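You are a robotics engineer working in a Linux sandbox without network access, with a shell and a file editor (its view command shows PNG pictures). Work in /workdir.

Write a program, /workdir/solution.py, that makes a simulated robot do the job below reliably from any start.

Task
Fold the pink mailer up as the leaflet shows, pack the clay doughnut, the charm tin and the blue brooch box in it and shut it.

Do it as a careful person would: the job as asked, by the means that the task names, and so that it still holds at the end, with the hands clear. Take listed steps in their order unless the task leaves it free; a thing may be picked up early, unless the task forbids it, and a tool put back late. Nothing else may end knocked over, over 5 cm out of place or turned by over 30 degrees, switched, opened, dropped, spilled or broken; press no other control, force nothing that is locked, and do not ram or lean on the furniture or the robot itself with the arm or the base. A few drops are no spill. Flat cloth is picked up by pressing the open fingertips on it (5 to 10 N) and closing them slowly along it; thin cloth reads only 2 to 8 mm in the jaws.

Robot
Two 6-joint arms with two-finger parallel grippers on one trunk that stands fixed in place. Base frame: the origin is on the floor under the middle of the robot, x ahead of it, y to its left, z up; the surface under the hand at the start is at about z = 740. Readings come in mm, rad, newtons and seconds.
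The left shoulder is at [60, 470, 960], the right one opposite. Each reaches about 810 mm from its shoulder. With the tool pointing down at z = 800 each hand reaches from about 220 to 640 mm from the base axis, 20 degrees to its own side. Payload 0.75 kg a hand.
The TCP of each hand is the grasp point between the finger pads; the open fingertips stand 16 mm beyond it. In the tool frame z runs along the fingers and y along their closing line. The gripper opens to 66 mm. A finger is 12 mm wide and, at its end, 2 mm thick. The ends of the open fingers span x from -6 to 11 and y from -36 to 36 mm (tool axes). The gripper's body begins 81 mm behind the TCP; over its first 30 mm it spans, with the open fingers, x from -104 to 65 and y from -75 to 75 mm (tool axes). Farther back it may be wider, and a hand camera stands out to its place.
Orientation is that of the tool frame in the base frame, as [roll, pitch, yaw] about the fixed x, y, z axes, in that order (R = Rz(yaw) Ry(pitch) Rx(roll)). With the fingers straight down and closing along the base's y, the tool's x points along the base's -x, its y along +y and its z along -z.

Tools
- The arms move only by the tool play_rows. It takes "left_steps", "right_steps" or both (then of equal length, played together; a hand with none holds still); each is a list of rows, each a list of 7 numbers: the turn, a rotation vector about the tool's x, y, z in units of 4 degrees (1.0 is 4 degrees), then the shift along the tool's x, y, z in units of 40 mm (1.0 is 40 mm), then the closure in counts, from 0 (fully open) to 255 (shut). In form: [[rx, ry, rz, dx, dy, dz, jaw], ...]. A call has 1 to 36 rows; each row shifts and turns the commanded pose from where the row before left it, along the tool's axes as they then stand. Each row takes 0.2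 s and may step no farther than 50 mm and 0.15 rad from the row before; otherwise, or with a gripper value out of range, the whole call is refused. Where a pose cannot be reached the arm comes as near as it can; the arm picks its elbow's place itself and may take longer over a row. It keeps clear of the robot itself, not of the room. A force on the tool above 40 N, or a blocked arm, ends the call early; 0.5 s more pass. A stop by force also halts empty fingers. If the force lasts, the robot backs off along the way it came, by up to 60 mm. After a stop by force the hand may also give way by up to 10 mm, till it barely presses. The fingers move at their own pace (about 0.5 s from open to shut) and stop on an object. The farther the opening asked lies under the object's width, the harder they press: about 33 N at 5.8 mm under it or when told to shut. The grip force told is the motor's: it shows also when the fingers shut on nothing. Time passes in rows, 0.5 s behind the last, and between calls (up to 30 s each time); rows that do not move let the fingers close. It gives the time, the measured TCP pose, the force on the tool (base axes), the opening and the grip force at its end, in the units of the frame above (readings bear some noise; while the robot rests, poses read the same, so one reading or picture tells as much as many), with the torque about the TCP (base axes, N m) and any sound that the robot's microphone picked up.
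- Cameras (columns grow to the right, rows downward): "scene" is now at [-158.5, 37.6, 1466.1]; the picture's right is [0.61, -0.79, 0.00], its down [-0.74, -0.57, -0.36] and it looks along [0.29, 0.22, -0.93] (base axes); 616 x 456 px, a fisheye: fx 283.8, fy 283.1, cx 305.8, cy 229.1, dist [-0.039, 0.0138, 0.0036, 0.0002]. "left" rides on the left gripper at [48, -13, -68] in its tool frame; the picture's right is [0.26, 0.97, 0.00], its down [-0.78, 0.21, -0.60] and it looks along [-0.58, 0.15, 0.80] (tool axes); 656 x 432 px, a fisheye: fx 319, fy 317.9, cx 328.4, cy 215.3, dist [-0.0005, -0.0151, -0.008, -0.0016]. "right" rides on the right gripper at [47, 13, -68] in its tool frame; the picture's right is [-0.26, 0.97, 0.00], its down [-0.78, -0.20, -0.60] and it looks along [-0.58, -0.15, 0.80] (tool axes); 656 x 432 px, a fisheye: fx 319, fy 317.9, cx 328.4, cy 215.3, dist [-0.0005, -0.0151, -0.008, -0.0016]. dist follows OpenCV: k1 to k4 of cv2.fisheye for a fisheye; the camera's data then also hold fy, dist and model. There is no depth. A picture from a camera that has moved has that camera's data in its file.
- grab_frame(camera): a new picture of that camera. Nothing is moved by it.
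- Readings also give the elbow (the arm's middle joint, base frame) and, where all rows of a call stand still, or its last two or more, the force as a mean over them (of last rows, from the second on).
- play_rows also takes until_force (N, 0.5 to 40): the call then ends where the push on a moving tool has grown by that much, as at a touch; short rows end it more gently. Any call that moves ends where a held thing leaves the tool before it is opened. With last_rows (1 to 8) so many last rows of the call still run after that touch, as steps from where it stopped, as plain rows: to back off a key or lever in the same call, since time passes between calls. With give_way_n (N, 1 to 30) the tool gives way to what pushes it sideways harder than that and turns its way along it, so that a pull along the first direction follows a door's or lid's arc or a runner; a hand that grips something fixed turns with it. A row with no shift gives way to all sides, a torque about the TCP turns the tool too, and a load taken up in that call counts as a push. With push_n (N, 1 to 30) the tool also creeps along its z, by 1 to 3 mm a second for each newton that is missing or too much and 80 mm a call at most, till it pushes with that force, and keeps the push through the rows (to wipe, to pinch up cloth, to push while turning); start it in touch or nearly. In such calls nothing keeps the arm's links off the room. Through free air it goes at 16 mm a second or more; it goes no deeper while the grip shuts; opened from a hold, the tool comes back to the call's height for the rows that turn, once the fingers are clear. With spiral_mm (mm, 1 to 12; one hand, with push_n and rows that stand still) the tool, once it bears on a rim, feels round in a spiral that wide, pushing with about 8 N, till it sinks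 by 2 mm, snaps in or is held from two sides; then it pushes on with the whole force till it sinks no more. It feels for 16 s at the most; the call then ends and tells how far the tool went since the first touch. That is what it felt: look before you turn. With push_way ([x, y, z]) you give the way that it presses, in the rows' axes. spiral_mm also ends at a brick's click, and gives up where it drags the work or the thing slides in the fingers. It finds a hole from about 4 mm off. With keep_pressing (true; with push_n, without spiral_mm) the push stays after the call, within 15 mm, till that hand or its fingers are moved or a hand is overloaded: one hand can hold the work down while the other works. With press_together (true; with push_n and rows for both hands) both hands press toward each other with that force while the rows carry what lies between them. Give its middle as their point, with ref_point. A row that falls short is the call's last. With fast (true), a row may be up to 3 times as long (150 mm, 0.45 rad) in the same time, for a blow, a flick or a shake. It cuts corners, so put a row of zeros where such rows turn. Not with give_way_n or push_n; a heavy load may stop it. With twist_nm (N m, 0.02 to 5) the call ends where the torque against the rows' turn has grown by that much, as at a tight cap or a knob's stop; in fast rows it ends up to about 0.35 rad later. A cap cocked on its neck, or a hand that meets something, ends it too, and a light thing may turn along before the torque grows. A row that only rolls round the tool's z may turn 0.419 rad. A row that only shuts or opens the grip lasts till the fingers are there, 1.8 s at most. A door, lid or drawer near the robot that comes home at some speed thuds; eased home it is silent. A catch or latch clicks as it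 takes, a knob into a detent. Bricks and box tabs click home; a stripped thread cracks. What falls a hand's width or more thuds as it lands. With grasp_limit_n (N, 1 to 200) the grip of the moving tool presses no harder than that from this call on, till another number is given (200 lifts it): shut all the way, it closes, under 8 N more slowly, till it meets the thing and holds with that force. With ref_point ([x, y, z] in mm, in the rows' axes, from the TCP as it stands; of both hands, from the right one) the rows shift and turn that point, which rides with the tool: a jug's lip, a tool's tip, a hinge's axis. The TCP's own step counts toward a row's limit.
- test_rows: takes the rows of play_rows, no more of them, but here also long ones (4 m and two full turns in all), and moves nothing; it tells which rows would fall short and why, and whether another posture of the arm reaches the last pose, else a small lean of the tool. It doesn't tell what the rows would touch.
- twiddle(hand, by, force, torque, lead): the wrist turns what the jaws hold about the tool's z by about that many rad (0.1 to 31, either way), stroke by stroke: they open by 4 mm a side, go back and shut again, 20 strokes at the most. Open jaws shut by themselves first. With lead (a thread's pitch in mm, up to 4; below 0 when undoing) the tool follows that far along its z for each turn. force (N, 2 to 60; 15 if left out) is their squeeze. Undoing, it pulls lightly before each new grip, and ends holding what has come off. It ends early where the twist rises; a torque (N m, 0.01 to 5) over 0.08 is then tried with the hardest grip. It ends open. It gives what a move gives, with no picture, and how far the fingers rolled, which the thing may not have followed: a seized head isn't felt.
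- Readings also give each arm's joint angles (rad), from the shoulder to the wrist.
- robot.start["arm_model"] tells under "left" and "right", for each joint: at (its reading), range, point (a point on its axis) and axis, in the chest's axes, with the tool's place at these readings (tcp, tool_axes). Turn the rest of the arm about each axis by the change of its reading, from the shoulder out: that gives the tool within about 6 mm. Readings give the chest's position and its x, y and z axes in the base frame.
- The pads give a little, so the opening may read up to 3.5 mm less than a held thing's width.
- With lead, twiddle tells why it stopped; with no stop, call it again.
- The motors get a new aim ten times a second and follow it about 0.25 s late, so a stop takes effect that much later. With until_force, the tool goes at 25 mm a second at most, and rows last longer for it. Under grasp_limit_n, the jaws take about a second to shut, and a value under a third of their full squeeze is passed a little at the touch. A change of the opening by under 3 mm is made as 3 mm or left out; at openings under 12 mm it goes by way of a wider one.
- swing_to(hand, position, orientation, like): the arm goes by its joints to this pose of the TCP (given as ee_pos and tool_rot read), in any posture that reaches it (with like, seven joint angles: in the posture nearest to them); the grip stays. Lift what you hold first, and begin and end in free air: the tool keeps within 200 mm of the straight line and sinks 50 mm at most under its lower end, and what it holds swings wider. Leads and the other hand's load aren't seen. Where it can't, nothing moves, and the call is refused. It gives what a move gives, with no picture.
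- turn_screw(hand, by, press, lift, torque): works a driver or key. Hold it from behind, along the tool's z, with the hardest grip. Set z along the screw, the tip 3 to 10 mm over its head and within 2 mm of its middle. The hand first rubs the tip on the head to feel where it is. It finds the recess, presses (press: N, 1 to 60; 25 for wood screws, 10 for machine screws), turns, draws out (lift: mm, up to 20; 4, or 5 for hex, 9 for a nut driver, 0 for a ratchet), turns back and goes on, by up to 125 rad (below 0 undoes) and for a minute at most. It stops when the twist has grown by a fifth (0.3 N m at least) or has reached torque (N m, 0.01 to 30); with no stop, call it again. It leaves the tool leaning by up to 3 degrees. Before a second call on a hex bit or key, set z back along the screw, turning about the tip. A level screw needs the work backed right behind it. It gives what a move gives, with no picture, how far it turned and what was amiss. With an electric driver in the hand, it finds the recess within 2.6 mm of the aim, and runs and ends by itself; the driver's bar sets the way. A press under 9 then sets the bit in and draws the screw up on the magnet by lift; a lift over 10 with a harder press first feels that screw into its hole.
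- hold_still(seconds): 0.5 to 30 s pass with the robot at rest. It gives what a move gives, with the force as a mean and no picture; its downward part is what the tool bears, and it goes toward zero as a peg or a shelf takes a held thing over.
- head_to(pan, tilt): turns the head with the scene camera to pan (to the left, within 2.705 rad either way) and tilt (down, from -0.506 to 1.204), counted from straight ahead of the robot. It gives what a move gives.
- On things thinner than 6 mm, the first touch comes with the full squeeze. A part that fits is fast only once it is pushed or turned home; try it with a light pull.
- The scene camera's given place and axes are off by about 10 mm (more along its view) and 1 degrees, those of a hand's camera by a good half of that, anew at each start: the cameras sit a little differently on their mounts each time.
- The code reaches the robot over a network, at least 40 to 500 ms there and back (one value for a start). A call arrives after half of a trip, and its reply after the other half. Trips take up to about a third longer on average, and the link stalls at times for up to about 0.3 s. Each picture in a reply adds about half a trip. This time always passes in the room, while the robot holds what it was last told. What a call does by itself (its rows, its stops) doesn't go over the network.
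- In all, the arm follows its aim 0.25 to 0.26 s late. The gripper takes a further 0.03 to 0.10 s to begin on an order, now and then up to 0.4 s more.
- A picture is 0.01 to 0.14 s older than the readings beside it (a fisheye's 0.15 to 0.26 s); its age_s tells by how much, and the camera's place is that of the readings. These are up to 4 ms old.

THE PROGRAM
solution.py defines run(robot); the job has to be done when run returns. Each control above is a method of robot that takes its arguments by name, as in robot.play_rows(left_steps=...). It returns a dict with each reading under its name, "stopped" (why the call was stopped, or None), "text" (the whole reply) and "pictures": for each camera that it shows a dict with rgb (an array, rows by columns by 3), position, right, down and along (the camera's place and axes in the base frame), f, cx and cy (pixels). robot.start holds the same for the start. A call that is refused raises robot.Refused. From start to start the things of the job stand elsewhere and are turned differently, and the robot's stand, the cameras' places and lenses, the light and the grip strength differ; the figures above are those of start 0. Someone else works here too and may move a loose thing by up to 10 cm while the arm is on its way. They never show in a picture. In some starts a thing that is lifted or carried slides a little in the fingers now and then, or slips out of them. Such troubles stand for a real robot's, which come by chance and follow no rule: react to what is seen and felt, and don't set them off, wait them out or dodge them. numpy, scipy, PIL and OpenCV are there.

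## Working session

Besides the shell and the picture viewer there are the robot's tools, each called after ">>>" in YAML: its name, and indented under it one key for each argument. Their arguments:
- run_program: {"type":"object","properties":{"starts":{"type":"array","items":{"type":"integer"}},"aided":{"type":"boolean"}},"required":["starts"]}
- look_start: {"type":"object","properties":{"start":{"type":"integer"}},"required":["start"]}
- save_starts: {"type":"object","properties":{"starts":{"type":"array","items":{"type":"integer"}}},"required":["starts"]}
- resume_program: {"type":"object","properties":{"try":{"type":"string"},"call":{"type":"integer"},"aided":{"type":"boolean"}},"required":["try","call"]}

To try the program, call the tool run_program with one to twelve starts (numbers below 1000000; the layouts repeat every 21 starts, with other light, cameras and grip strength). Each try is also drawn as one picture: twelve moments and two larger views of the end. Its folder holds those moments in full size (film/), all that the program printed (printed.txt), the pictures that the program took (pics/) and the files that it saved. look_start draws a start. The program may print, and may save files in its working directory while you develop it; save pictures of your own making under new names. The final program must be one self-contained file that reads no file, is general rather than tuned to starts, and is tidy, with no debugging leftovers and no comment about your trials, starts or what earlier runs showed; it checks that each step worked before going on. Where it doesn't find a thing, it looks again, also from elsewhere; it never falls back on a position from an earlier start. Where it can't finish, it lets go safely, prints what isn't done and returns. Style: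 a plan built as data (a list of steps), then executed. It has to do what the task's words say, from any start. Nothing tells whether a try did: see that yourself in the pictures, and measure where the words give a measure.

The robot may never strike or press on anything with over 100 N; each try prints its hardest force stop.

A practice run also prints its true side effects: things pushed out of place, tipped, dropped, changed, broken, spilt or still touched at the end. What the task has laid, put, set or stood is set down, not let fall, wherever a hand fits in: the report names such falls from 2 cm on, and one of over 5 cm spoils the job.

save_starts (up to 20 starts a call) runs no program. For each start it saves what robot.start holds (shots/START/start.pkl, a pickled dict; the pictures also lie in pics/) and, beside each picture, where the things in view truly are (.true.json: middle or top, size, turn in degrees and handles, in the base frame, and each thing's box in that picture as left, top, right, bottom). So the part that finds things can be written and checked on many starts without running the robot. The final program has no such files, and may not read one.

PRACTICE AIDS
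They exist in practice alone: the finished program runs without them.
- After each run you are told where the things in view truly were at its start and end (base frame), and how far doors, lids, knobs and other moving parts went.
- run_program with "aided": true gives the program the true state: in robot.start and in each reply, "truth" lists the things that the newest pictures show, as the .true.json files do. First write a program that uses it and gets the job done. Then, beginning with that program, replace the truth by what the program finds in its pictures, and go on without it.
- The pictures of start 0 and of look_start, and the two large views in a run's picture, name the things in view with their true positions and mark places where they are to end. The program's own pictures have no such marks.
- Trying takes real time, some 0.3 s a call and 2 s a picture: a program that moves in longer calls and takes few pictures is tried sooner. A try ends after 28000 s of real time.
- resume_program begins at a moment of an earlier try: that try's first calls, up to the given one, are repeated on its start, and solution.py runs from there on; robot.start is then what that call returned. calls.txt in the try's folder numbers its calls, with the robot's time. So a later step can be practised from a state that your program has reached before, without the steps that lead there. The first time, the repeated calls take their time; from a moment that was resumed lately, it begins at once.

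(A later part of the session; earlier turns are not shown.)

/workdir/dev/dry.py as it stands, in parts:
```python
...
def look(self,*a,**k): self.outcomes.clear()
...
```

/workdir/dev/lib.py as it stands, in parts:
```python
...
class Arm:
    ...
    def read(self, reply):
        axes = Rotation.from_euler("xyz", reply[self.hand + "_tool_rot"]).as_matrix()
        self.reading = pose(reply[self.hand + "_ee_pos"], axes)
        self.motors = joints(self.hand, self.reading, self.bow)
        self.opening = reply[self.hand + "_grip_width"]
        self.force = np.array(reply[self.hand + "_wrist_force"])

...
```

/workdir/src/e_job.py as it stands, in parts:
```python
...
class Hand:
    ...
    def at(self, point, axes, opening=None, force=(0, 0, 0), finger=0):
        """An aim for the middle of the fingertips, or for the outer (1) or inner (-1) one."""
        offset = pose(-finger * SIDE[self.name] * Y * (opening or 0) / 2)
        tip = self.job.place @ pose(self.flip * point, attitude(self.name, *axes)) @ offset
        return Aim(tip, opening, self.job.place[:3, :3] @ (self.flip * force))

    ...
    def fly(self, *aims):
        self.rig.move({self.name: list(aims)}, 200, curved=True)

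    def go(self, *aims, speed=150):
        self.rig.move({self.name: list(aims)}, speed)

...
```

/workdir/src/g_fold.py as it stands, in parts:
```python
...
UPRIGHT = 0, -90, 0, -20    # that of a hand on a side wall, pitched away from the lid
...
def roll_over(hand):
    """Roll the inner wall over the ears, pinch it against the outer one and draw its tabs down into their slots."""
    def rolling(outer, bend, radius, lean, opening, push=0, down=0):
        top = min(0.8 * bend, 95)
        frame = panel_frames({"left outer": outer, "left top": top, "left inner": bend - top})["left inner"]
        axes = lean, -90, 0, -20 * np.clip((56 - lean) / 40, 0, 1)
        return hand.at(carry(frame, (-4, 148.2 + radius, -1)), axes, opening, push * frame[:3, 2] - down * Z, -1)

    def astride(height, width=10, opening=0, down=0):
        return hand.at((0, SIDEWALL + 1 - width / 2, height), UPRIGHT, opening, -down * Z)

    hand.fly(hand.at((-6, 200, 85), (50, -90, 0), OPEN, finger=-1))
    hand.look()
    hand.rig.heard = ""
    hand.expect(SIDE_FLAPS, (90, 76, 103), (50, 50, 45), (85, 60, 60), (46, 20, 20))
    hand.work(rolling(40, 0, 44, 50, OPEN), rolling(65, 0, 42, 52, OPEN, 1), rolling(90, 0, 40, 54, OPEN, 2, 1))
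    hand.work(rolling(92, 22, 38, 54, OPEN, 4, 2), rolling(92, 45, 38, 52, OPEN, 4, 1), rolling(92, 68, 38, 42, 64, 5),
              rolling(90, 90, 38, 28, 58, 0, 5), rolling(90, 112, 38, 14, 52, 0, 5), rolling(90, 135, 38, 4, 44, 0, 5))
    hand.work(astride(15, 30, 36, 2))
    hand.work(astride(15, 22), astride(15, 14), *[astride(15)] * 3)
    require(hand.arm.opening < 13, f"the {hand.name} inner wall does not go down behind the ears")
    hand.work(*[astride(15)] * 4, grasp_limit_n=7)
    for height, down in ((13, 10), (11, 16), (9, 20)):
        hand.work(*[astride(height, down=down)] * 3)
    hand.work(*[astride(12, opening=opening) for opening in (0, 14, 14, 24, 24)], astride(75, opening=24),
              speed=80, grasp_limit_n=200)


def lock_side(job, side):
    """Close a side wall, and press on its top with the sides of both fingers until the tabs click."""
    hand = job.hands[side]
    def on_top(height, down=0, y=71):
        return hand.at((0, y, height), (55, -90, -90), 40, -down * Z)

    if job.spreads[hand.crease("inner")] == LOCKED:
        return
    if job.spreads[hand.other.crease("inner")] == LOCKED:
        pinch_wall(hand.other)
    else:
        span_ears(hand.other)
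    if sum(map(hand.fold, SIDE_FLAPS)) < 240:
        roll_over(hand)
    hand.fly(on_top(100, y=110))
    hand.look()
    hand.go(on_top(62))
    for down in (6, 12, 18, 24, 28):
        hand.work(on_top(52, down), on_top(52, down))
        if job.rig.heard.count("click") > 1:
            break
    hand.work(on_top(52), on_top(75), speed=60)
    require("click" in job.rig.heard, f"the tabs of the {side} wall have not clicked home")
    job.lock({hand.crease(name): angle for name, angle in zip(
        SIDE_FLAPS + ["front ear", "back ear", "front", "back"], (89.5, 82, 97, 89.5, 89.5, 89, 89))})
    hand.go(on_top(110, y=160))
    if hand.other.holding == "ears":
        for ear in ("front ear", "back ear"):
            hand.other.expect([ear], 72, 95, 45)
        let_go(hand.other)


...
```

```bash
cd /workdir && cat src/a_geom.py src/b_model.py src/c_watch.py src/c_xsearch.py
```

```text
import re

import cv2
import numpy as np
from scipy import ndimage
from scipy.optimize import least_squares
from scipy.spatial.transform import Rotation

# ---------------------------------------------------------------- geometry
# Lengths are in mm. A pose is a 4x4 matrix.

TABLE = 740.0
X, Y, Z = np.eye(3)


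class Trouble(Exception):
    """A step did not have the effect that it should have."""


def unit(v):
    v = np.asarray(v, float)
    return v / (np.linalg.norm(v, axis=-1, keepdims=True) + 1e-12)


def sin(degrees):
    return np.sin(np.radians(degrees))


def cos(degrees):
    return np.cos(np.radians(degrees))


def turn(vector):
    return cv2.Rodrigues(np.asarray(vector, float))[0]


def turn_of(matrix):
    return Rotation.from_matrix(matrix[:3, :3]).as_rotvec()


def pose(place=(0, 0, 0), axes=np.eye(3)):
    result = np.eye(4)
    result[:3, :3], result[:3, 3] = axes, place
    return result


def inverse(frame):
    return pose(-frame[:3, 3] @ frame[:3, :3], frame[:3, :3].T)


def carry(frame, points):
    return np.asarray(points, float) @ frame[:3, :3].T + frame[:3, 3]


def nudge(six):
    """A small pose change from three mm and three mrad."""
    return pose(six[:3], turn(six[3:] / 1000))


def nudge_of(frame):
    return np.r_[frame[:3, 3], 1000 * turn_of(frame)]


def on_table(x, y, degrees):
    return pose((x, y, TABLE), turn(Z * np.radians(degrees)))


def heading(frame):
    return np.degrees(np.arctan2(frame[1, 0], frame[0, 0]))


# ---------------------------------------------------------------- arm kinematics

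SIDE = {"left": 1, "right": -1}
OTHER = {"left": "right", "right": "left"}
ELBOW = np.array([59.55, 0, 300.0])
FOREARM, HAND = 300.0, 199.8
TIP = np.array([2.8, 0, 15.4])
OPEN = 66.0
DECK_EDGE, DECK_TOP = 180.0, 840.0


def shoulder(hand):
    return np.array([60, 470 * SIDE[hand], 960.0])


def chain(hand, q):
    """The pose of the TCP, and a point on and the direction of each joint's axis."""
    frames = [np.eye(3)]
    for axis, angle in zip((Z, Y, Y, Z, Y, Z), q):
        frames.append(frames[-1] @ turn(axis * angle))
    root = shoulder(hand)
    elbow = root + frames[2] @ ELBOW
    wrist = elbow + frames[3][:, 2] * FOREARM
    axes = np.array([f @ a for f, a in zip(frames, (Z, Y, Y, Z, Y, Z))])
    return pose(wrist + frames[6][:, 2] * HAND, frames[6]), np.array([root, root, elbow] + [wrist] * 3), axes


def forward(hand, q):
    return chain(hand, q)[0]


def joints(hand, tcp, bow=1):
    """The joint angles for a pose, with the wrist bent forward (bow 1) or backward (bow -1)."""
    wrist = carry(tcp, -HAND * Z) - shoulder(hand)
    upper, bend = np.linalg.norm(ELBOW), np.arctan2(ELBOW[0], ELBOW[2])
    span = min(np.linalg.norm(wrist), upper + FOREARM - 1)
    waist = np.arctan2(wrist[1], wrist[0])
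    lift = np.arccos((upper ** 2 + span ** 2 - FOREARM ** 2) / (2 * upper * span))
    lean = np.arctan2(np.hypot(*wrist[:2]), wrist[2]) - lift - bend
    elbow = np.arccos((span ** 2 - upper ** 2 - FOREARM ** 2) / (2 * upper * FOREARM)) + bend
    w = (turn(Z * waist) @ turn(Y * (lean + elbow))).T @ tcp[:3, :3]
    return np.array([waist, lean, elbow, np.arctan2(bow * w[1, 2], bow * w[0, 2]),
                     bow * np.arccos(np.clip(w[2, 2], -1, 1)), np.arctan2(bow * w[2, 1], -bow * w[2, 0])])


def hand_parts(opening):
    """The corners of the blocks that make up a hand, in the tool's frame."""
    def block(near, far):
        return np.array([(x, y, z) for xs, ys, z in (near, far) for x in xs for y in ys], float)

    parts = [block((xs, (-half, half), zs[0]), (xs, (-half, half), zs[1])) for xs, half, zs in (
        ((-25, 25), 75, (-81, -105)), ((-108, -25), 25, (-100, -145)),
        ((38, 65), 22, (-62, -95)), ((-32, 32), 32, (-105, -HAND)))]
    tip, knuckle = ((-2.2, 7.8), (0, 1.8), 15.4), ((-21, 21), (5, 26), -38)
    for finger in block(tip, knuckle), block(((-21, 30), (5, 26), -38), ((-28, 28), (5, 27), -81)):
        parts += [(finger + Y * opening / 2) * (1, s, 1) for s in (1, -1)]
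    return parts


def edge_points(block):
    return np.concatenate([np.linspace(block[a], block[a | bit], 6)
                           for a in range(8) for bit in (1, 2, 4) if not a & bit])


def hand_points(opening):
    return np.concatenate([edge_points(block) for block in hand_parts(opening)])


OPEN_HAND = hand_points(OPEN)


def leeway(hand, tip, bow=1):
    """How far, in mm, a pose of the fingertips is from the robot's deck and from the arm's limits."""
    tcp = tip @ pose(-TIP)
    q, points = joints(hand, tcp, bow), carry(tcp, OPEN_HAND)
    return min(np.maximum(points[:, 0] - DECK_EDGE, points[:, 2] - DECK_TOP).min(),
               600 - np.linalg.norm(carry(tcp, -HAND * Z) - shoulder(hand)),
               300 * (1.2 - q[1]), 300 * (3.05 - q[2]), 80 * (3 - abs(q[3])), 80 * (3 - abs(q[5])),
               150 * (abs(q[4]) - 0.08), 150 * (2.15 - q[4]), 150 * (q[4] + 1.8))


# ---------------------------------------------------------------- the mailer's die-cut
# Mailer frame: origin under the middle of the floor, x toward the lid, y to the left.

CARD = 3.0
FRONT, SIDEWALL, HEIGHT, LID, TUCK = 56.5, 88.3, 53.0, 109.7, 219.1
EAR_CREASE, WING_CREASE = 85.0, 77.0


def mirrored(half):
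    return half + [(x, -y) for x, y in reversed(half)]


def die_cut():
    """Each panel's parent, a point on and the axis of its crease, and its flat outline."""
    panels = {
        "floor": (None, None, None, mirrored([(-FRONT, SIDEWALL), (FRONT, SIDEWALL)])),
        "front": ("floor", (-FRONT, 0), Y,
                  mirrored([(-99.5, 5), (-109.5, 12.2), (-109.5, EAR_CREASE), (-FRONT, EAR_CREASE)])),
        "back": ("floor", (FRONT, 0), -Y, mirrored([(FRONT, EAR_CREASE), (LID, EAR_CREASE)])),
        "lid": ("back", (LID, 0), -Y, mirrored([(LID, WING_CREASE), (TUCK, WING_CREASE)])),
        "tuck": ("lid", (TUCK, 0), -Y,
                 mirrored([(TUCK, 72.7), (247, 72.5), (254.2, 70.2), (260.1, 65.6), (264, 60), (266.6, 52.9)])),
    }
    ear = [(60.5, EAR_CREASE), (60.5, 134), (64, 137.7), (92.2, 137.7), (106.2, 112.2), (107.8, EAR_CREASE)]
    wing = [(113, WING_CREASE), (114.9, 87.3), (123.2, 98.3), (137.6, 109.7), (159.3, 121.2), (198.1, 121.1),
            (213.4, WING_CREASE)]
    for hand, s in SIDE.items():
        for name, parent, crease, outline in (
                ("front ear", "front", EAR_CREASE, [(-x, y) for x, y in reversed(ear)]),
                ("back ear", "back", EAR_CREASE, ear),
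                ("wing", "lid", WING_CREASE, wing),
                ("outer", "floor", SIDEWALL, [(-58, SIDEWALL), (-58, 141.2), (58, 141.2), (58, SIDEWALL)]),
                ("top", hand + " outer", 141.2, [(-54.5, 141.2), (-54, 148.2), (54, 148.2), (54.5, 141.2)]),
                ("inner", hand + " top", 148.2, [(-54, 148.2), (-51, 199.9), (51, 199.9), (54, 148.2)])):
            panels[hand + " " + name] = (parent, (0, s * crease), s * X, [(x, s * y) for x, y in outline][::s])
    return {name: (*rest, np.array(outline, float)) for name, (*rest, outline) in panels.items()}


PANELS = die_cut()
CREASES = [name for name in PANELS if name != "floor"]


def panel_frames(folds):
    """What carries each panel from the flat blank to its place, for crease angles in degrees."""
    frames = {"floor": np.eye(4)}
    for name in CREASES:
        parent, point, axis, _ = PANELS[name]
        pivot, axes = np.array([*point, CARD / 2]), turn(axis * np.radians(folds.get(name, 0.0)))
        frames[name] = frames[parent] @ pose(pivot - axes @ pivot, axes)
    return frames


def within(outline, points):
    a, b = outline, np.roll(outline, -1, 0)
    x, y = points[..., 0, None], points[..., 1, None]
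    crossing = a[:, 0] + (y - a[:, 1]) * (b[:, 0] - a[:, 0]) / (b[:, 1] - a[:, 1] + 1e-9)
    return (((a[:, 1] > y) != (b[:, 1] > y)) & (x < crossing)).sum(-1) % 2 == 1


def rim_points(name, spacing=2.5):
    """Points along a panel's outline, their outward normals, and whether the card is cut there."""
    outline = PANELS[name][3]
    points, normals = [], []
    for a, b in zip(outline, np.roll(outline, -1, 0)):
        along = unit(b - a)
        for t in np.arange(3, np.linalg.norm(b - a) - 2.9, spacing):
            points.append(a + t * along)
            normals.append((-along[1], along[0]))
    points, normals = np.array(points), np.array(normals)
    cut = ~np.any([within(other[3], points + normals) for other in PANELS.values()], axis=0)
    keep = ~((np.abs(points[:, 1]) > 199) & (np.abs(np.abs(points[:, 0]) - 30) < 13))
    flat = np.zeros((keep.sum(), 1))
    return np.hstack([points[keep], flat + CARD]), np.hstack([normals[keep], flat]), cut[keep]


RIMS = {name: rim_points(name) for name in PANELS}


def blank_rim():
    """The points of the flat blank's outline that have bare table beside them."""
    points, normals, _ = (np.concatenate(part) for part in zip(*RIMS.values()))
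    free = ~np.any([within(panel[3], (points + 7 * normals)[:, :2]) for panel in PANELS.values()], axis=0)
    free &= (points[:, 0] > -90) | (np.abs(points[:, 1]) > 14)
    return points[free], normals[free]


# ---------------------------------------------------------------- fitting the folded mailer to pictures

def moved_by(name):
    return [name] + moved_by(PANELS[name][0]) if name in CREASES else []


def panel_map():
    """For each mm of the flat blank the index of its panel, or -1."""
    places = np.stack(np.meshgrid(np.arange(-299.5, 300), np.arange(-299.5, 300), indexing="ij"), -1)
    return np.max([np.where(within(panel[3], places), n, -1) for n, panel in enumerate(PANELS.values())], axis=0)


PANEL_MAP = panel_map()
MOVES = np.array([[crease in moved_by(name) for crease in CREASES] for name in PANELS])
RIM_PANEL = np.concatenate([np.full(len(RIMS[name][0]), n) for n, name in enumerate(PANELS)])
RIM_POINT, RIM_NORMAL, RIM_CUT = (np.concatenate(part) for part in zip(*RIMS.values()))
CREASE_POINT = np.array([(*PANELS[name][1], CARD / 2, 1) for name in CREASES])
CREASE_AXIS = np.array([PANELS[name][2] for name in CREASES])


class Mailer:
    """The mailer's place on the table and its crease angles in degrees."""

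    def __init__(self, place, folds):
        self.place, self.folds = place, {name: folds.get(name, 0.0) for name in CREASES}
        self.frames = place @ np.array(list(panel_frames(folds).values()))

    def changed(self, change):
        """Shifted by two mm, turned and folded on by the degrees that follow."""
        return Mailer(on_table(*(self.place[:2, 3] + change[:2]), heading(self.place) + change[2]),
                      {name: self.folds[name] + more for name, more in zip(CREASES, change[3:])})

    def flattened(self, point):
        """A point of the room as it lies to each panel."""
        return np.einsum("pi,pij->pj", point - self.frames[:, :3, 3], self.frames[:, :3, :3])

    def depth(self, origin, rays):
        """How far each ray goes before it meets card."""
        starts, ways = self.flattened(origin)[:, None], rays @ self.frames[:, :3, :3]
        nearest = np.full(len(rays), np.inf)
        for face in (0, CARD):
            length = (face - starts[..., 2]) / (ways[..., 2] + 1e-9)
            cell = np.clip(starts[..., :2] + length[..., None] * ways[..., :2] + 300, 0, 599).astype(int)
            hit = (length > 0) & (PANEL_MAP[cell[..., 0], cell[..., 1]] == np.arange(len(PANELS))[:, None])
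            nearest = np.minimum(nearest, np.where(hit, length, np.inf).min(0))
        return nearest

    def leverage(self, points, panels, ways):
        """How far points of these panels move along these ways for each unit of change."""
        pivots = np.einsum("cij,cj->ci", self.frames[1:, :3], CREASE_POINT)
        axes = np.einsum("cij,cj->ci", self.frames[1:, :3, :3], CREASE_AXIS)
        folding = (np.cross(points, ways) @ axes.T - ways @ np.cross(axes, pivots).T) * MOVES[panels]
        turning = np.cross(points - self.place[:3, 3], ways)[:, 2]
        return np.c_[ways[:, :2], np.radians(turning), np.radians(folding)]


class View:
    """A picture, the pose of its camera with its spread in mm and mrad, and how pink each pixel is."""

    def __init__(self, picture, eye, spread, hidden_by=()):
        self.picture, self.eye, self.spread = picture, eye, np.repeat(spread, 3)
        light, pink = picture.rgb.max(-1), pinkness(picture.rgb)
        clear = (light > 0.27 * np.percentile(light, 90)).astype(np.uint8)
        for points in hidden_by:
            hull = cv2.convexHull(picture.project(eye, points).round().astype(np.int32))
            cv2.fillConvexPoly(clear, hull, 0)
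            cv2.polylines(clear, [hull], True, 0, 7)
        neutral = np.median(np.r_[pink[(clear > 0) & (pink < 0.1)], 0])
        self.layers = np.dstack([np.clip((pink - neutral - 0.03) / 0.11, 0, 1), clear, rose(picture.rgb)])
        self.layers = self.layers.astype(np.float32)

    def edges(self, mailer, eye, spread):
        """For the rim points that should show: leverage and reach in pixels, whether an edge is found, its offset."""
        picture, origin = self.picture, eye[:3, 3]
        facing = np.sign(mailer.flattened(origin)[RIM_PANEL, 2] - CARD / 2)[:, None]
        axes = mailer.frames[RIM_PANEL, :3, :3]
        outward, up = np.einsum("nij,nj->ni", axes, RIM_NORMAL), axes[:, :, 2] * facing * CARD / 2
        middles = np.einsum("nij,nj->ni", axes, RIM_POINT - Z * CARD / 2) + mailer.frames[RIM_PANEL, :3, 3]
        tangents = unit(np.cross(up, outward))
        sideways = unit(np.cross(middles - origin, tangents)) * CARD / 2
        points = middles + np.where(RIM_CUT[:, None], up, sideways)
        pixels, across = picture.across(eye, points, tangents, sideways)
        n = np.flatnonzero(((pixels > 0) & (pixels < picture.rgb.shape[1::-1])).all(1))
        n = n[mailer.depth(origin, unit(points[n] - origin)) > np.linalg.norm(points[n] - origin, axis=1) - 5]
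        points, pixels, across, up = points[n], pixels[n], across[n], up[n]
        ways = ((picture.project(eye, points[:, None] + np.eye(3) / 10) - pixels[:, None]) * across[:, None]).sum(2) * 10
        leverage = np.c_[mailer.leverage(points, RIM_PANEL[n], ways), -ways @ eye[:3, :3],
                         np.cross(ways, points - origin) @ eye[:3, :3] / 1000]
        reach = np.clip(np.linalg.norm(leverage * spread, axis=1), 1.2, 45)
        step = np.maximum(reach / 5, 0.8)
        inside, near, beyond = (np.isfinite(mailer.depth(origin, picture.rays(eye, pixels + across * d[:, None])))
                                for d in (-2.5 * step, step + 1, 2.5 * step + 1))
        fluted = RIM_CUT[n] & (-2 * (up * ways).sum(1) > 2.5 * step + 0.5)
        steps = np.arange(-15, 16)
        lines = pixels[:, None] + (across * step[:, None])[:, None] * steps[:, None]
        pink, clear, tint = np.moveaxis(sample(self.layers, lines), -1, 0)
        shows = inside & (fluted | ~(near | beyond)) & (clear[:, 12:18].min(1) > 0.5)
        fall = np.maximum(pink[:, :-4] - pink[:, 4:], 0) * (np.minimum(clear[:, :-4], clear[:, 4:]) > 0.5)
        best = (fall ** 2 * np.exp(-0.25 * (steps[2:-2] * (step / reach)[:, None]) ** 2)).argmax(1)
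        weight = np.maximum(tint[:, 1:-3] - tint[:, 3:-1], 0) ** 2 * (np.abs(steps[2:-2] + 13 - best[:, None]) <= 2)
        offset = step * (weight * steps[2:-2]).sum(1) / (weight.sum(1) + 1e-9)
        found = (fall[np.arange(len(n)), best] > 0.4) & (np.abs(offset) < 2.5 * reach) & (weight.sum(1) > 4)
        self.last = pixels[shows], found[shows]
        return leverage[shows], reach[shows], found[shows], offset[shows]


class Fit:
    """The mailer that best matches some views, from a guess and the spread of its place and creases."""

    def __init__(self, views, guess, spread):
        size = len(spread)
        spread = np.concatenate([spread] + [view.spread for view in views])
        change = np.zeros(len(spread))
        for narrowing in (1, 1, 0.7, 0.5, 0.35, 0.25, 0.17, 0.12, 0.08, 0.05):
            mailer, parts, expected = guess.changed(change), [], 0
            for k, view in enumerate(views):
                own = np.r_[:size, size + 6 * k:size + 6 * k + 6]
                eye = view.eye @ nudge(change[own[size:]])
                leverage, reach, found, offset = view.edges(mailer, eye, narrowing * spread[own])
                rows = np.zeros((len(found), len(spread)))
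                rows[:, own] = leverage
                noise = np.hypot(0.5, 0.35 * np.linalg.norm(leverage[:, size:size + 3], axis=1))
                parts.append((rows[found], offset[found], np.maximum(noise, reach / 4)[found]))
                expected += len(found)
            rows, offset, noise = (np.concatenate(part) for part in zip(*parts))
            wanted, weight = offset + rows @ change, np.ones(len(offset))
            for _ in range(6):
                weighted = rows.T * (weight / (3 * noise) ** 2)
                covariance = np.linalg.inv(weighted @ rows + np.diag(spread ** -2.0))
                change = covariance @ weighted @ wanted
                weight = 1 / (1 + ((rows @ change - wanted) / (1.5 * noise)) ** 2)
        self.mailer, self.doubt = guess.changed(change), np.sqrt(np.diag(covariance))[:size]
        self.eye_nudges = change[size:].reshape(-1, 6)
        self.score = weight.sum() - 0.62 * expected
        self.sound = self.score > 8 and self.doubt[:2].max() < 3
        self.support = weight.sum(), expected


# ---------------------------------------------------------------- searching the table

WHOLE_TABLE = (60, -560), (820, 640)


def plan_view(picture, eye, area, height, cell):
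    """The picture laid onto the level plane at that height, each cell's place, and which cells are lit."""
    x, y = np.meshgrid(*(np.arange(low, high, cell) for low, high in zip(*area)), indexing="ij")
    places = np.stack([x, y, np.full(x.shape, TABLE + height)], -1)
    rgb = picture.sample(picture.project(eye, places))
    return rgb, places, rgb.max(-1) > 0.55 * np.percentile(rgb.max(-1), 85)


def shadow(points, eye, height):
    """Where points seem to lie on the level plane at that height."""
    rays = points - eye[:3, 3]
    return (eye[:3, 3] + rays * (TABLE + height - eye[2, 3]) / rays[:, 2:])[:, :2]


def stencil(outlines, cell, half):
    shape = np.zeros((2 * half + 1,) * 2, np.uint8)
    for outline in outlines:
        cv2.fillPoly(shape, [np.round(16 * (outline[:, ::-1] / cell + half)).astype(np.int32)], 1, shift=4)
    return shape


def mean_under(evidence, shape):
    return cv2.filter2D(evidence.astype(np.float32), -1, shape / max(shape.sum(), 1), borderType=cv2.BORDER_CONSTANT)


def search_mailer(picture, eye, folds, headings, cell=4.0):
    """Match the mailer's shape, at all places and these angles, to the pink parts of a picture."""
    rgb, places, lit = plan_view(picture, eye, WHOLE_TABLE, CARD, cell)
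    pink = pinkness(rgb)
    evidence = np.clip((pink - np.median(pink[lit]) - 0.08) / 0.05, -1, 1) * (lit | (pink > 0.2))
    best, found = 0.35, None
    for degrees in headings:
        frames = Mailer(on_table(370, 0, degrees), folds).frames
        outlines = [shadow(carry(frame, np.insert(panel[3], 2, CARD, 1)), eye, CARD) - (370, 0)
                    for frame, panel in zip(frames, PANELS.values())]
        shape = stencil(outlines, cell, int(300 / cell))
        score = mean_under(evidence, shape) - 0.2 * mean_under(evidence, cv2.dilate(shape, np.ones((7, 7))) - shape)
        if score.max() > best:
            best, found = score.max(), on_table(*places.reshape(-1, 3)[score.argmax(), :2], degrees)
    return found


def circles(*radii_and_heights):
    angles = np.arange(0, 360, 15)
    return np.concatenate([np.c_[r * cos(angles), r * sin(angles), np.full(24, z)] for r, z in radii_and_heights])


def coloured(colour, rgb, lit):
    """How well, from 0 to 1, each cell has a colour that is told by how it differs from the table's wood."""
    logs = np.log(rgb + 4)
    tints = np.stack([logs[..., 0] - logs[..., 1], logs[..., 2] - logs[..., 1], logs[..., 1], logs.max(-1)])
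    wood = lit & (pinkness(rgb) < 0.1)
    if wood.sum() < 100:
        return np.zeros(lit.shape)
    red, blue, light, brightest = tints - np.median(tints[:, wood], axis=1)[:, None, None]
    return np.clip(colour(red, blue, light), 0, 1) * (brightest > -1.4)


def brown(red, blue, light):
    return np.minimum(red / 0.2, (0.3 * red + 0.04 - blue) / 0.08)


def white(red, blue, light):
    return np.min([(blue + 0.5 * light) / 0.25, (0.14 - red) / 0.08, (red + 0.27) / 0.08], axis=0)


def azure(red, blue, light):
    return np.minimum((-red - 0.12) / 0.15, (blue - 0.15) / 0.15)


class Thing:
    """Something to be packed: its colour, the points that bound that colour, its length and its width."""

    def __init__(self, name, colour, points, length, width):
        self.name, self.colour, self.points, self.length, self.width = name, colour, points, length, width
        self.headings = range(0, 180, 5) if length > width else [0]

    def grips(self):
        """The turns at which the jaws can close on it, each with the width between them."""
        if self.length > self.width:
            return [(0, self.width), (180, self.width), (90, self.length), (270, self.length)]
        return [(degrees, self.width) for degrees in range(0, 360, 15)]

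    def search(self, picture, eye, area, cell):
        """Places in that area which look like this thing, the likeliest first."""
        height = self.points[:, 2].mean()
        rgb, places, lit = plan_view(picture, eye, area, height, cell)
        evidence = coloured(self.colour, rgb, lit)
        middle, half = np.mean(area, axis=0), int(55 / cell)
        sector = (np.arctan2(*np.mgrid[-half:half + 1, -half:half + 1]) * 3 / np.pi // 1) % 6
        scores = []
        for degrees in self.headings:
            outline = shadow(carry(on_table(*middle, degrees), self.points), eye, height) - middle
            shape = stencil([cv2.convexHull(outline.astype(np.float32))[:, 0]], cell, half)
            ring = (ndimage.distance_transform_edt(1 - shape) < 1 + 8 / cell) - shape
            contrasts = np.sort([mean_under(evidence, shape * (sector == n)) - mean_under(evidence, ring * (sector == n))
                                 for n in range(6)], axis=0)
            scores.append(np.minimum(contrasts.mean(0), 2 * contrasts[:2].mean(0)))
        score = np.max(scores, axis=0)
        peaks = np.argwhere((score > 0.42) & (score == ndimage.maximum_filter(score, half)))
        self.scores = sorted((score[tuple(peak)] for peak in peaks), reverse=True)
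        return [on_table(*places[i, j, :2], self.headings[np.argmax([s[i, j] for s in scores])])
                for i, j in sorted(peaks, key=lambda peak: -score[tuple(peak)])]


DOUGHNUT = Thing("clay doughnut", brown, circles((17.5, 4), (19.7, 9), (17.5, 15)), 40, 40)
TIN = Thing("charm tin", white, circles((21, 20)), 44, 44)
BROOCH_BOX = Thing("blue brooch box", azure,
                   np.array([(x, y, z) for x in (-24, 24) for y in (-18, 18) for z in (0, 20)]), 48, 36)
THINGS = DOUGHNUT, TIN, BROOCH_BOX
```

```bash
cd /workdir && cat build.py dev/dbg.py r.sh l.sh
```

```text
"""build.py final | build.py [until] [rundir:step ...] [patch.py]: dev solution = src/*.py + harness (optionally resuming at steps)."""
import sys,glob,pickle,base64,zlib
s=''.join(open(f).read() for f in sorted(glob.glob('/workdir/src/*.py'))); M=[]; until=99; patch=''
if sys.argv[1:]==['final']:
    s=''.join(l for l in s.splitlines(True) if not l.strip().startswith(('self.support =','self.last =','self.scores =')))
    open('/workdir/solution.py','w').write(s); sys.exit()
for a in sys.argv[1:]:
    if ':' in a: d,i=a.split(':'); M.append(pickle.load(open(f'/workdir/runs/{d}/marks.pkl','rb'))[int(i)]); print(d,'resume at call',M[-1][0])
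    elif a.endswith('.py'): patch+=open(a).read()
    else: until=int(a)
st=base64.b64encode(zlib.compress(pickle.dumps(M))).decode() if M else None
lib=s+patch+open('/workdir/dev/dbg.py').read()
open('/workdir/dev/lib.py','w').write(lib+'STATE=None; UNTIL=99\n')
open('/workdir/solution.py','w').write(lib+f'STATE={st!r}; UNTIL={until}\n')
compile(open('/workdir/solution.py').read(),'s','exec')
# ---- development harness
import sys, pickle, time, base64, zlib, traceback
np.set_printoptions(precision=1, suppress=True, linewidth=220)
LOG=[]; REC=[]
def log(*a): LOG.append(' '.join(str(x) for x in a))
TN={'front wall':'front','back wall':'back','lid':'lid','tuck flap':'tuck'}
for _h in ('left','right'):
    for _a,_b in (('front ear','front ear'),('back ear','back ear'),('lid wing','wing'),('outer wall','outer'),('wall top','top'),('inner wall','inner')): TN[_h+' '+_a]=_h+' '+_b
def short(n): return n.replace('left ','L').replace('right ','R').replace('front ear','fe').replace('back ear','be').replace('outer','o').replace('inner','i').replace('top','t').replace('wing','w')
def fmt(f,lim=0.6): return ' '.join(f'{short(k)}={f[k]:.0f}' for k in CREASES if k in f and abs(f[k])>lim)
class Spy:
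    def __init__(s,robot): s.r=robot; s.start=robot.start; s.Refused=robot.Refused; s.n=0; s.job=None; s.folds={}; s.now={}; s.things={}; s.t=0; s.see(robot.start)
    def see(s,rep):
        s.now={}
        if 'left_ee_pos' in rep: s.last=rep
        for t in rep.get('truth') or []:
            if 'now' in t: s.now[TN[t['name'][12:]]]=t['now']
            else: s.things[t['name']]=t
        s.folds.update(s.now)
    def state(s):
        m=s.things.get('pink mailer')
        return (f"M{[int(v) for v in m['centre']]}a{m['yaw']+90:.0f}"+(f"t{m['tilt']}" if m['tilt'] else '')+' '+fmt(s.now)) if m else ''
    def __getattr__(s,name):
        def call(**kw):
            rep=getattr(s.r,name)(**kw); s.n+=1; s.see(rep); s.t=rep.get('t',s.t); s.name=name; s.kw=kw; s.rep=rep
            REC.append((s.n,name,kw,rep)); return rep
        return call
_take=Rig.take
def take(self,reply):
    s=self.robot
    try: _take(self,reply)
    except Trouble as e: log('STOP',s.n,e); raise
    o=f'{s.n} t{s.t:.0f} {where()}'; B=inverse(s.job.place) if s.job is not None and s.job.place is not None else np.eye(4)
    for h,a in self.arms.items():
        if h+'_steps' in s.kw: o+=f" {h[0].upper()}{(B@a.tip)[:3,3]} m{a.miss} F{a.force.round().astype(int)} w{a.opening:.1f}"
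    log(o,s.state(),reply.get('heard') or '',reply['stopped'] or ''); return reply
Rig.take=take
def where():
    f=sys._getframe(1)
    while f and (f.f_code.co_name in ('take','play','move','go','work','fly','rest','settle','look','look2','fold','<lambda>','carry_through','together','swing','view','picture','require','init2','search2')): f=f.f_back
    return f'{f.f_code.co_name}:{f.f_lineno-f.f_code.co_firstlineno}'
def init2(self,*a): Exception.__init__(self,*a); log('TROUBLE',JOB[0].rig.robot.n,where(),*a,'|',JOB[0].rig.robot.state())
Trouble.__init__=init2
JOB=[]
_look=Job.look; _fit=Job.fit
def fit2(self,*a): f=_fit(self,*a); FITS.append(f); return f
Job.fit=fit2; FITS=[]
def look2(self,*cams,**k):
    FITS.clear(); s=self.rig.robot; n0=s.n; LOOKS[n0+1]=dump(self,True)
    try: _look(self,*cams,**k)
    finally:
        P,f=true_state(s.rep,s.folds); F=max(FITS[1:] or FITS,key=lambda f:f.score); e=inverse(P)@F.mailer.place if P is not None else np.full((4,4),np.nan)
        log(f'LOOK {n0+1} {where()}',''.join(c[0] for c in cams),*[f'{x.support[0]:.0f}/{x.support[1]}~{x.doubt[:2].max():.1f}' for x in FITS],'err',np.r_[e[:2,3],heading(e)],fmt({c:F.mailer.folds[c]-s.now[c] for c in s.now},5))
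Job.look=look2; LOOKS={}
_view=Job.view
def view2(self,c): v=_view(self,c); REC[-1][2]['eye']=v.eye; return v
Job.view=view2
_search=Thing.search
def search2(self,picture,eye,area,cell):
    F=_search(self,picture,eye,area,cell)
    if JOB:
        s=JOB[0].rig.robot; t=s.things.get(self.name)
        if t: log(f'FIND {s.n} {where()} {self.name[:7]} c{cell} true',t['centre'],t['yaw'],t['tilt'],*[f"{f[:2,3]-t['centre'][:2]} {(heading(f)-t['yaw']+90)%180-90:.0f} {sc:.2f};" for f,sc in zip(F[:2],self.scores)])
    return F
Thing.search=search2
def dump(job,light=False):
    d={k:v for k,v in job.__dict__.items() if k not in ('rig','hands','survey')}
    return pickle.dumps(plain(dict(job=d,arms=job.rig.arms,holding={h:x.holding for h,x in job.hands.items()},survey=None if light or job.survey is None else {k:v for k,v in job.survey.__dict__.items() if k!='arms'})))
def plain(o):
    if isinstance(o,dict): return {k:plain(v) for k,v in o.items() if k!='rgb'}
    if type(o) in (list,tuple): return type(o)(plain(v) for v in o)
    if type(o).__name__ in ('Arm','Aim','Picture'): return {'__cls':type(o).__name__,**plain(o.__dict__)}
    return o
def unplain(o):
    if isinstance(o,dict):
        d={k:unplain(v) for k,v in o.items() if k!='__cls'}
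        if '__cls' not in o: return d
        x=object.__new__(globals()[o['__cls']]); x.__dict__.update(d); return x
    if type(o) in (list,tuple): return type(o)(unplain(v) for v in o)
    return o
def revive(b,robot=None):
    d=unplain(pickle.loads(b)); keep=Arm.__init__; Arm.__init__=lambda self,h,s:self.__dict__.update(d['arms'][h].__dict__)
    job=Job(robot or type('R',(),{'start':None})); Arm.__init__=keep; job.__dict__.update(d['job'])
    for h,x in d['holding'].items(): job.hands[h].holding=x
    if d['survey']: job.survey=object.__new__(Survey); job.survey.__dict__.update(d['survey'],arms=job.rig.arms)
    return job
MARKS={}
def key(rep): return tuple(np.round([*rep['left_ee_pos'],*rep['right_ee_pos']]))
_carry_out=carry_out
class Enough(Exception): pass
def carry_out(job,action,*a):
    i=next((i for i,p in enumerate(FULL) if p[1:]==(action,*a)),None); s=job.rig.robot
    if i is not None:
        MARKS[i]=(s.n,dump(job),key(s.last),dict(s.folds),i); log(f'== {i} {FULL[i][0]} (call {s.n}, t{s.t:.0f})',s.state())
        if i>=UNTIL: raise Enough
    return _carry_out(job,action,*a)
_run=run; FULL=list(PLAN)
def run(robot):
    spy=Spy(robot); t0=time.time(); keep=Job
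    if STATE:
        spy.n,b,_,f,i=min(pickle.loads(zlib.decompress(base64.b64decode(STATE))),key=lambda m:np.abs(np.subtract(m[2],key(robot.start))).sum())
        job=revive(b,spy); spy.folds={**f,**spy.folds}; PLAN[:]=FULL[i:]
    else: job=Job(spy)
    spy.job=job; JOB[:]=[job]; globals()['Job']=type('J',(),{'__new__':lambda *a:job,'recover':keep.recover}); globals()['print']=lambda *a:log('PRINT',*a)
    try: _run(spy)
    except Enough: pass
    except Exception: log('ERROR',traceback.format_exc())
    log('END',f't{spy.t:.0f}',spy.state(),*[f"{n[:7]}{[int(v) for v in carry(inverse(job.place),t['centre'])]}t{t['tilt']}" for n,t in spy.things.items() if 'mailer' not in n and job.place is not None],'real',round(time.time()-t0),'cpu',round(time.process_time()))
    open('log.txt','w').write('\n'.join(LOG)+'\n'); pickle.dump(MARKS,open('marks.pkl','wb')); pickle.dump(LOOKS,open('looks.pkl','wb'))
    for n,name,kw,rep in REC:
        for p in rep.get('pictures',{}).values(): p['rgb']=cv2.imencode('.jpg',np.asarray(p['rgb']),[cv2.IMWRITE_JPEG_QUALITY,96,cv2.IMWRITE_JPEG_SAMPLING_FACTOR,cv2.IMWRITE_JPEG_SAMPLING_FACTOR_444])[1]
    pickle.dump(REC,open('rec.pkl','wb'))
CEN={'floor':(0,0),'front':(-83,0),'back':(83,0),'lid':(164.5,0),'tuck':(242.3,0)}
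for _h,_s in SIDE.items():
    for _n,(_x,_y) in {'wing':(165.6,96.3),'back ear':(81.7,109.6),'front ear':(-81.7,109.6),'outer':(0,115),'top':(0,144.8),'inner':(0,174.2)}.items(): CEN[_h+' '+_n]=(_x,_s*_y)
def true_state(rep,folds=None):
    T={('floor' if t['name']=='pink mailer' else TN.get(t['name'][12:])):t for t in rep.get('truth') or [] if t['name'].startswith('pink')}; T.pop(None,None)
    f=dict(folds or {}); f.update({n:t['now'] for n,t in T.items() if 'now' in t}); F=panel_frames(f)
    ok=lambda n: n=='floor' or (n in T and ok(PANELS[n][0]))
    N=[n for n in T if ok(n)]
    if len(N)<3: return None,f
    a=np.array([carry(F[n],(*CEN[n],1.5))[:2] for n in N]); b=np.array([T[n]['centre'][:2] for n in N])
    ac,bc=a-a.mean(0),b-b.mean(0); t=np.arctan2((ac[:,0]*bc[:,1]-ac[:,1]*bc[:,0]).sum(),(ac*bc).sum())
    return on_table(*(b.mean(0)-turn(Z*t)[:2,:2]@a.mean(0)),np.degrees(t)),f
#!/bin/bash
# r.sh [n]: troubles and ends of the latest run(s)
n=${1:-$(ls /workdir/runs | tail -1 | cut -c1-3)}
for d in /workdir/runs/${n}*; do echo "# $(basename $d)"; awk '/^== /{s=$2} /^(TROUBLE|STOP|ERROR|END|[A-Za-z]*Error)/{print "s" s, $0}' $d/log.txt | sed -E 's/ +/ /g; s/\[ /[/g; s/, /,/g; s/TROUBLE //; s/ [LR](fe|be|o)=(89|90)//g; s/ [LR]t=8[0-4] [LR]i=9[5-9]//g' | cut -c1-${W:-210}; done
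#!/bin/bash
# l.sh rundir from to [folds regex]: log lines of those calls
python3 - "$@" <<'P'
import sys,re
n=0; keep=sys.argv[4] if len(sys.argv)>4 else '.*'
for l in open(f'/workdir/runs/{sys.argv[1]}/log.txt'):
    m=re.match(r'(?:[A-Z]+ )?(\d+) ',l)
    if m: n=int(m[1])
    if int(sys.argv[2])<=n<=int(sys.argv[3]):
        l=re.sub(r' (\w+)=-?\d+',lambda m:m[0] if re.fullmatch(keep,m[1]) else '',l); l=re.sub(r'([LR])\[([^]]*)\]',lambda m:m[1]+','.join(f'{float(x):.0f}' for x in m[2].split()),l)
        l=re.sub(r' m\[([^]]*)\]',lambda m:' m'+','.join(f'{round(float(x))}' for x in m[1].split()),l); l=re.sub(r' t\d+ ',' ',l,count=1)
        print(re.sub(r'\s+',' ',l).replace('[ ','[').replace(', ',',')[:200])
P
```

View /workdir/runs/048_start0/film.png

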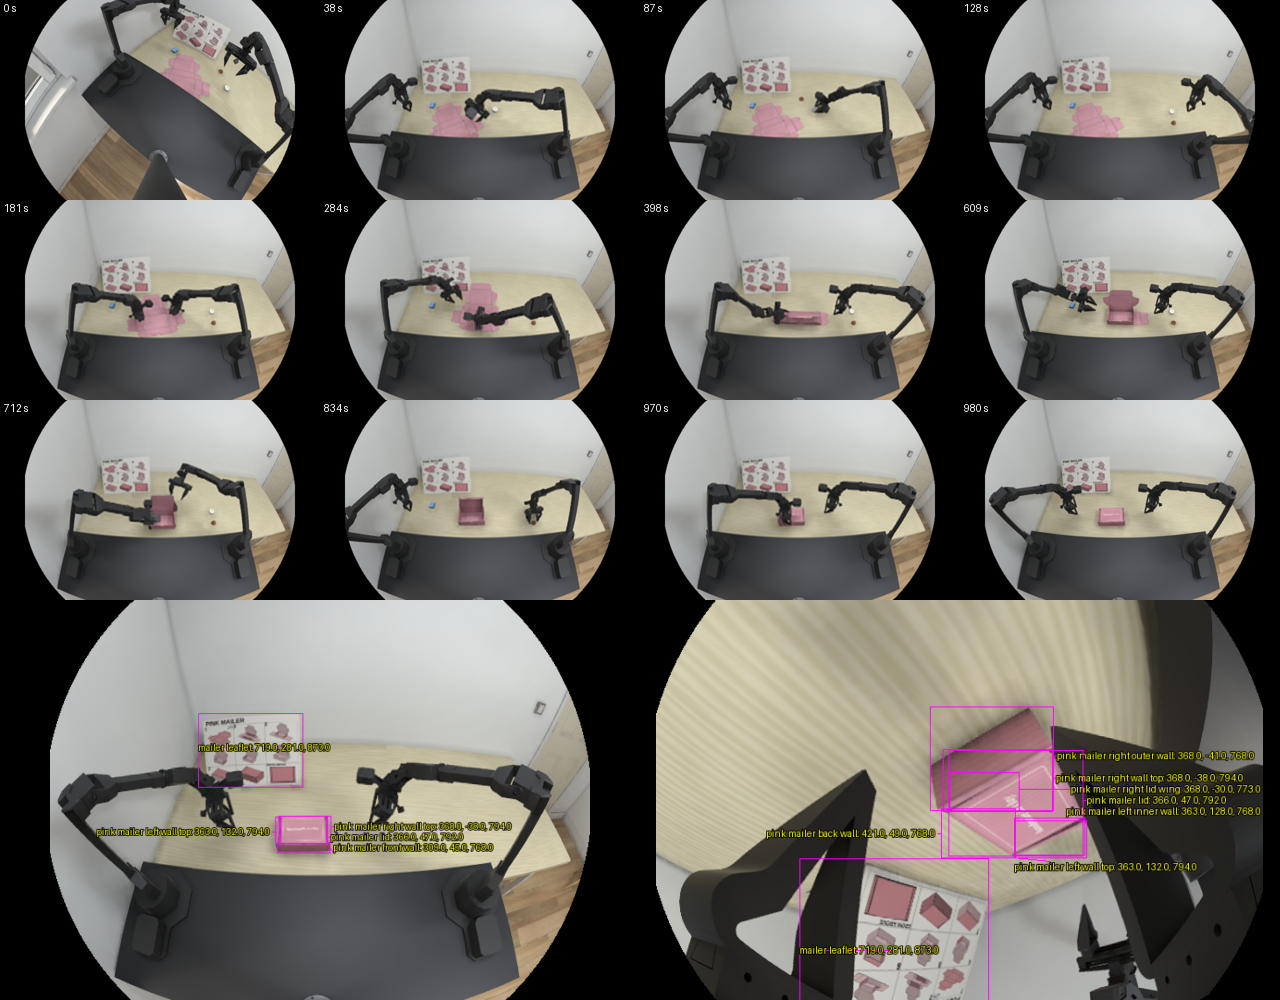

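```bash
cd /workdir && python3 - <<'P'
import re
p='src/g_fold.py'; s=open(p).read()
s=s.replace("""              speed=80, grasp_limit_n=200)


def lock_side""","""              speed=80, grasp_limit_n=200)
    hand.go(hand.at((-25, 140, 115), UPRIGHT))


def lock_side""")
s=s.replace("    hand.fly(on_top(100, y=110))\n    hand.look()","    hand.fly(on_top(110, y=135))\n    hand.look()")
s=s.replace("(89.5, 82, 97, 89.5","(89.5, 90, 90, 89.5")
open(p,'w').write(s)
P
python3 build.py && python3 dev/dry.py 374 -6 -2 12 17 2>&1 | tail -20
```

```text
low y -312.0 300.0 x 247.0 557.0 far 572.0
```

```bash
cd /workdir && grep -n "hand.go(hand.at((-25, 140, 115)" src/g_fold.py && python3 build.py && tail -c 100 solution.py
```

```text
291:    hand.go(hand.at((-25, 140, 115), UPRIGHT))
)
    return on_table(*(b.mean(0)-turn(Z*t)[:2,:2]@a.mean(0)),np.degrees(t)),f
STATE=None; UNTIL=99
```

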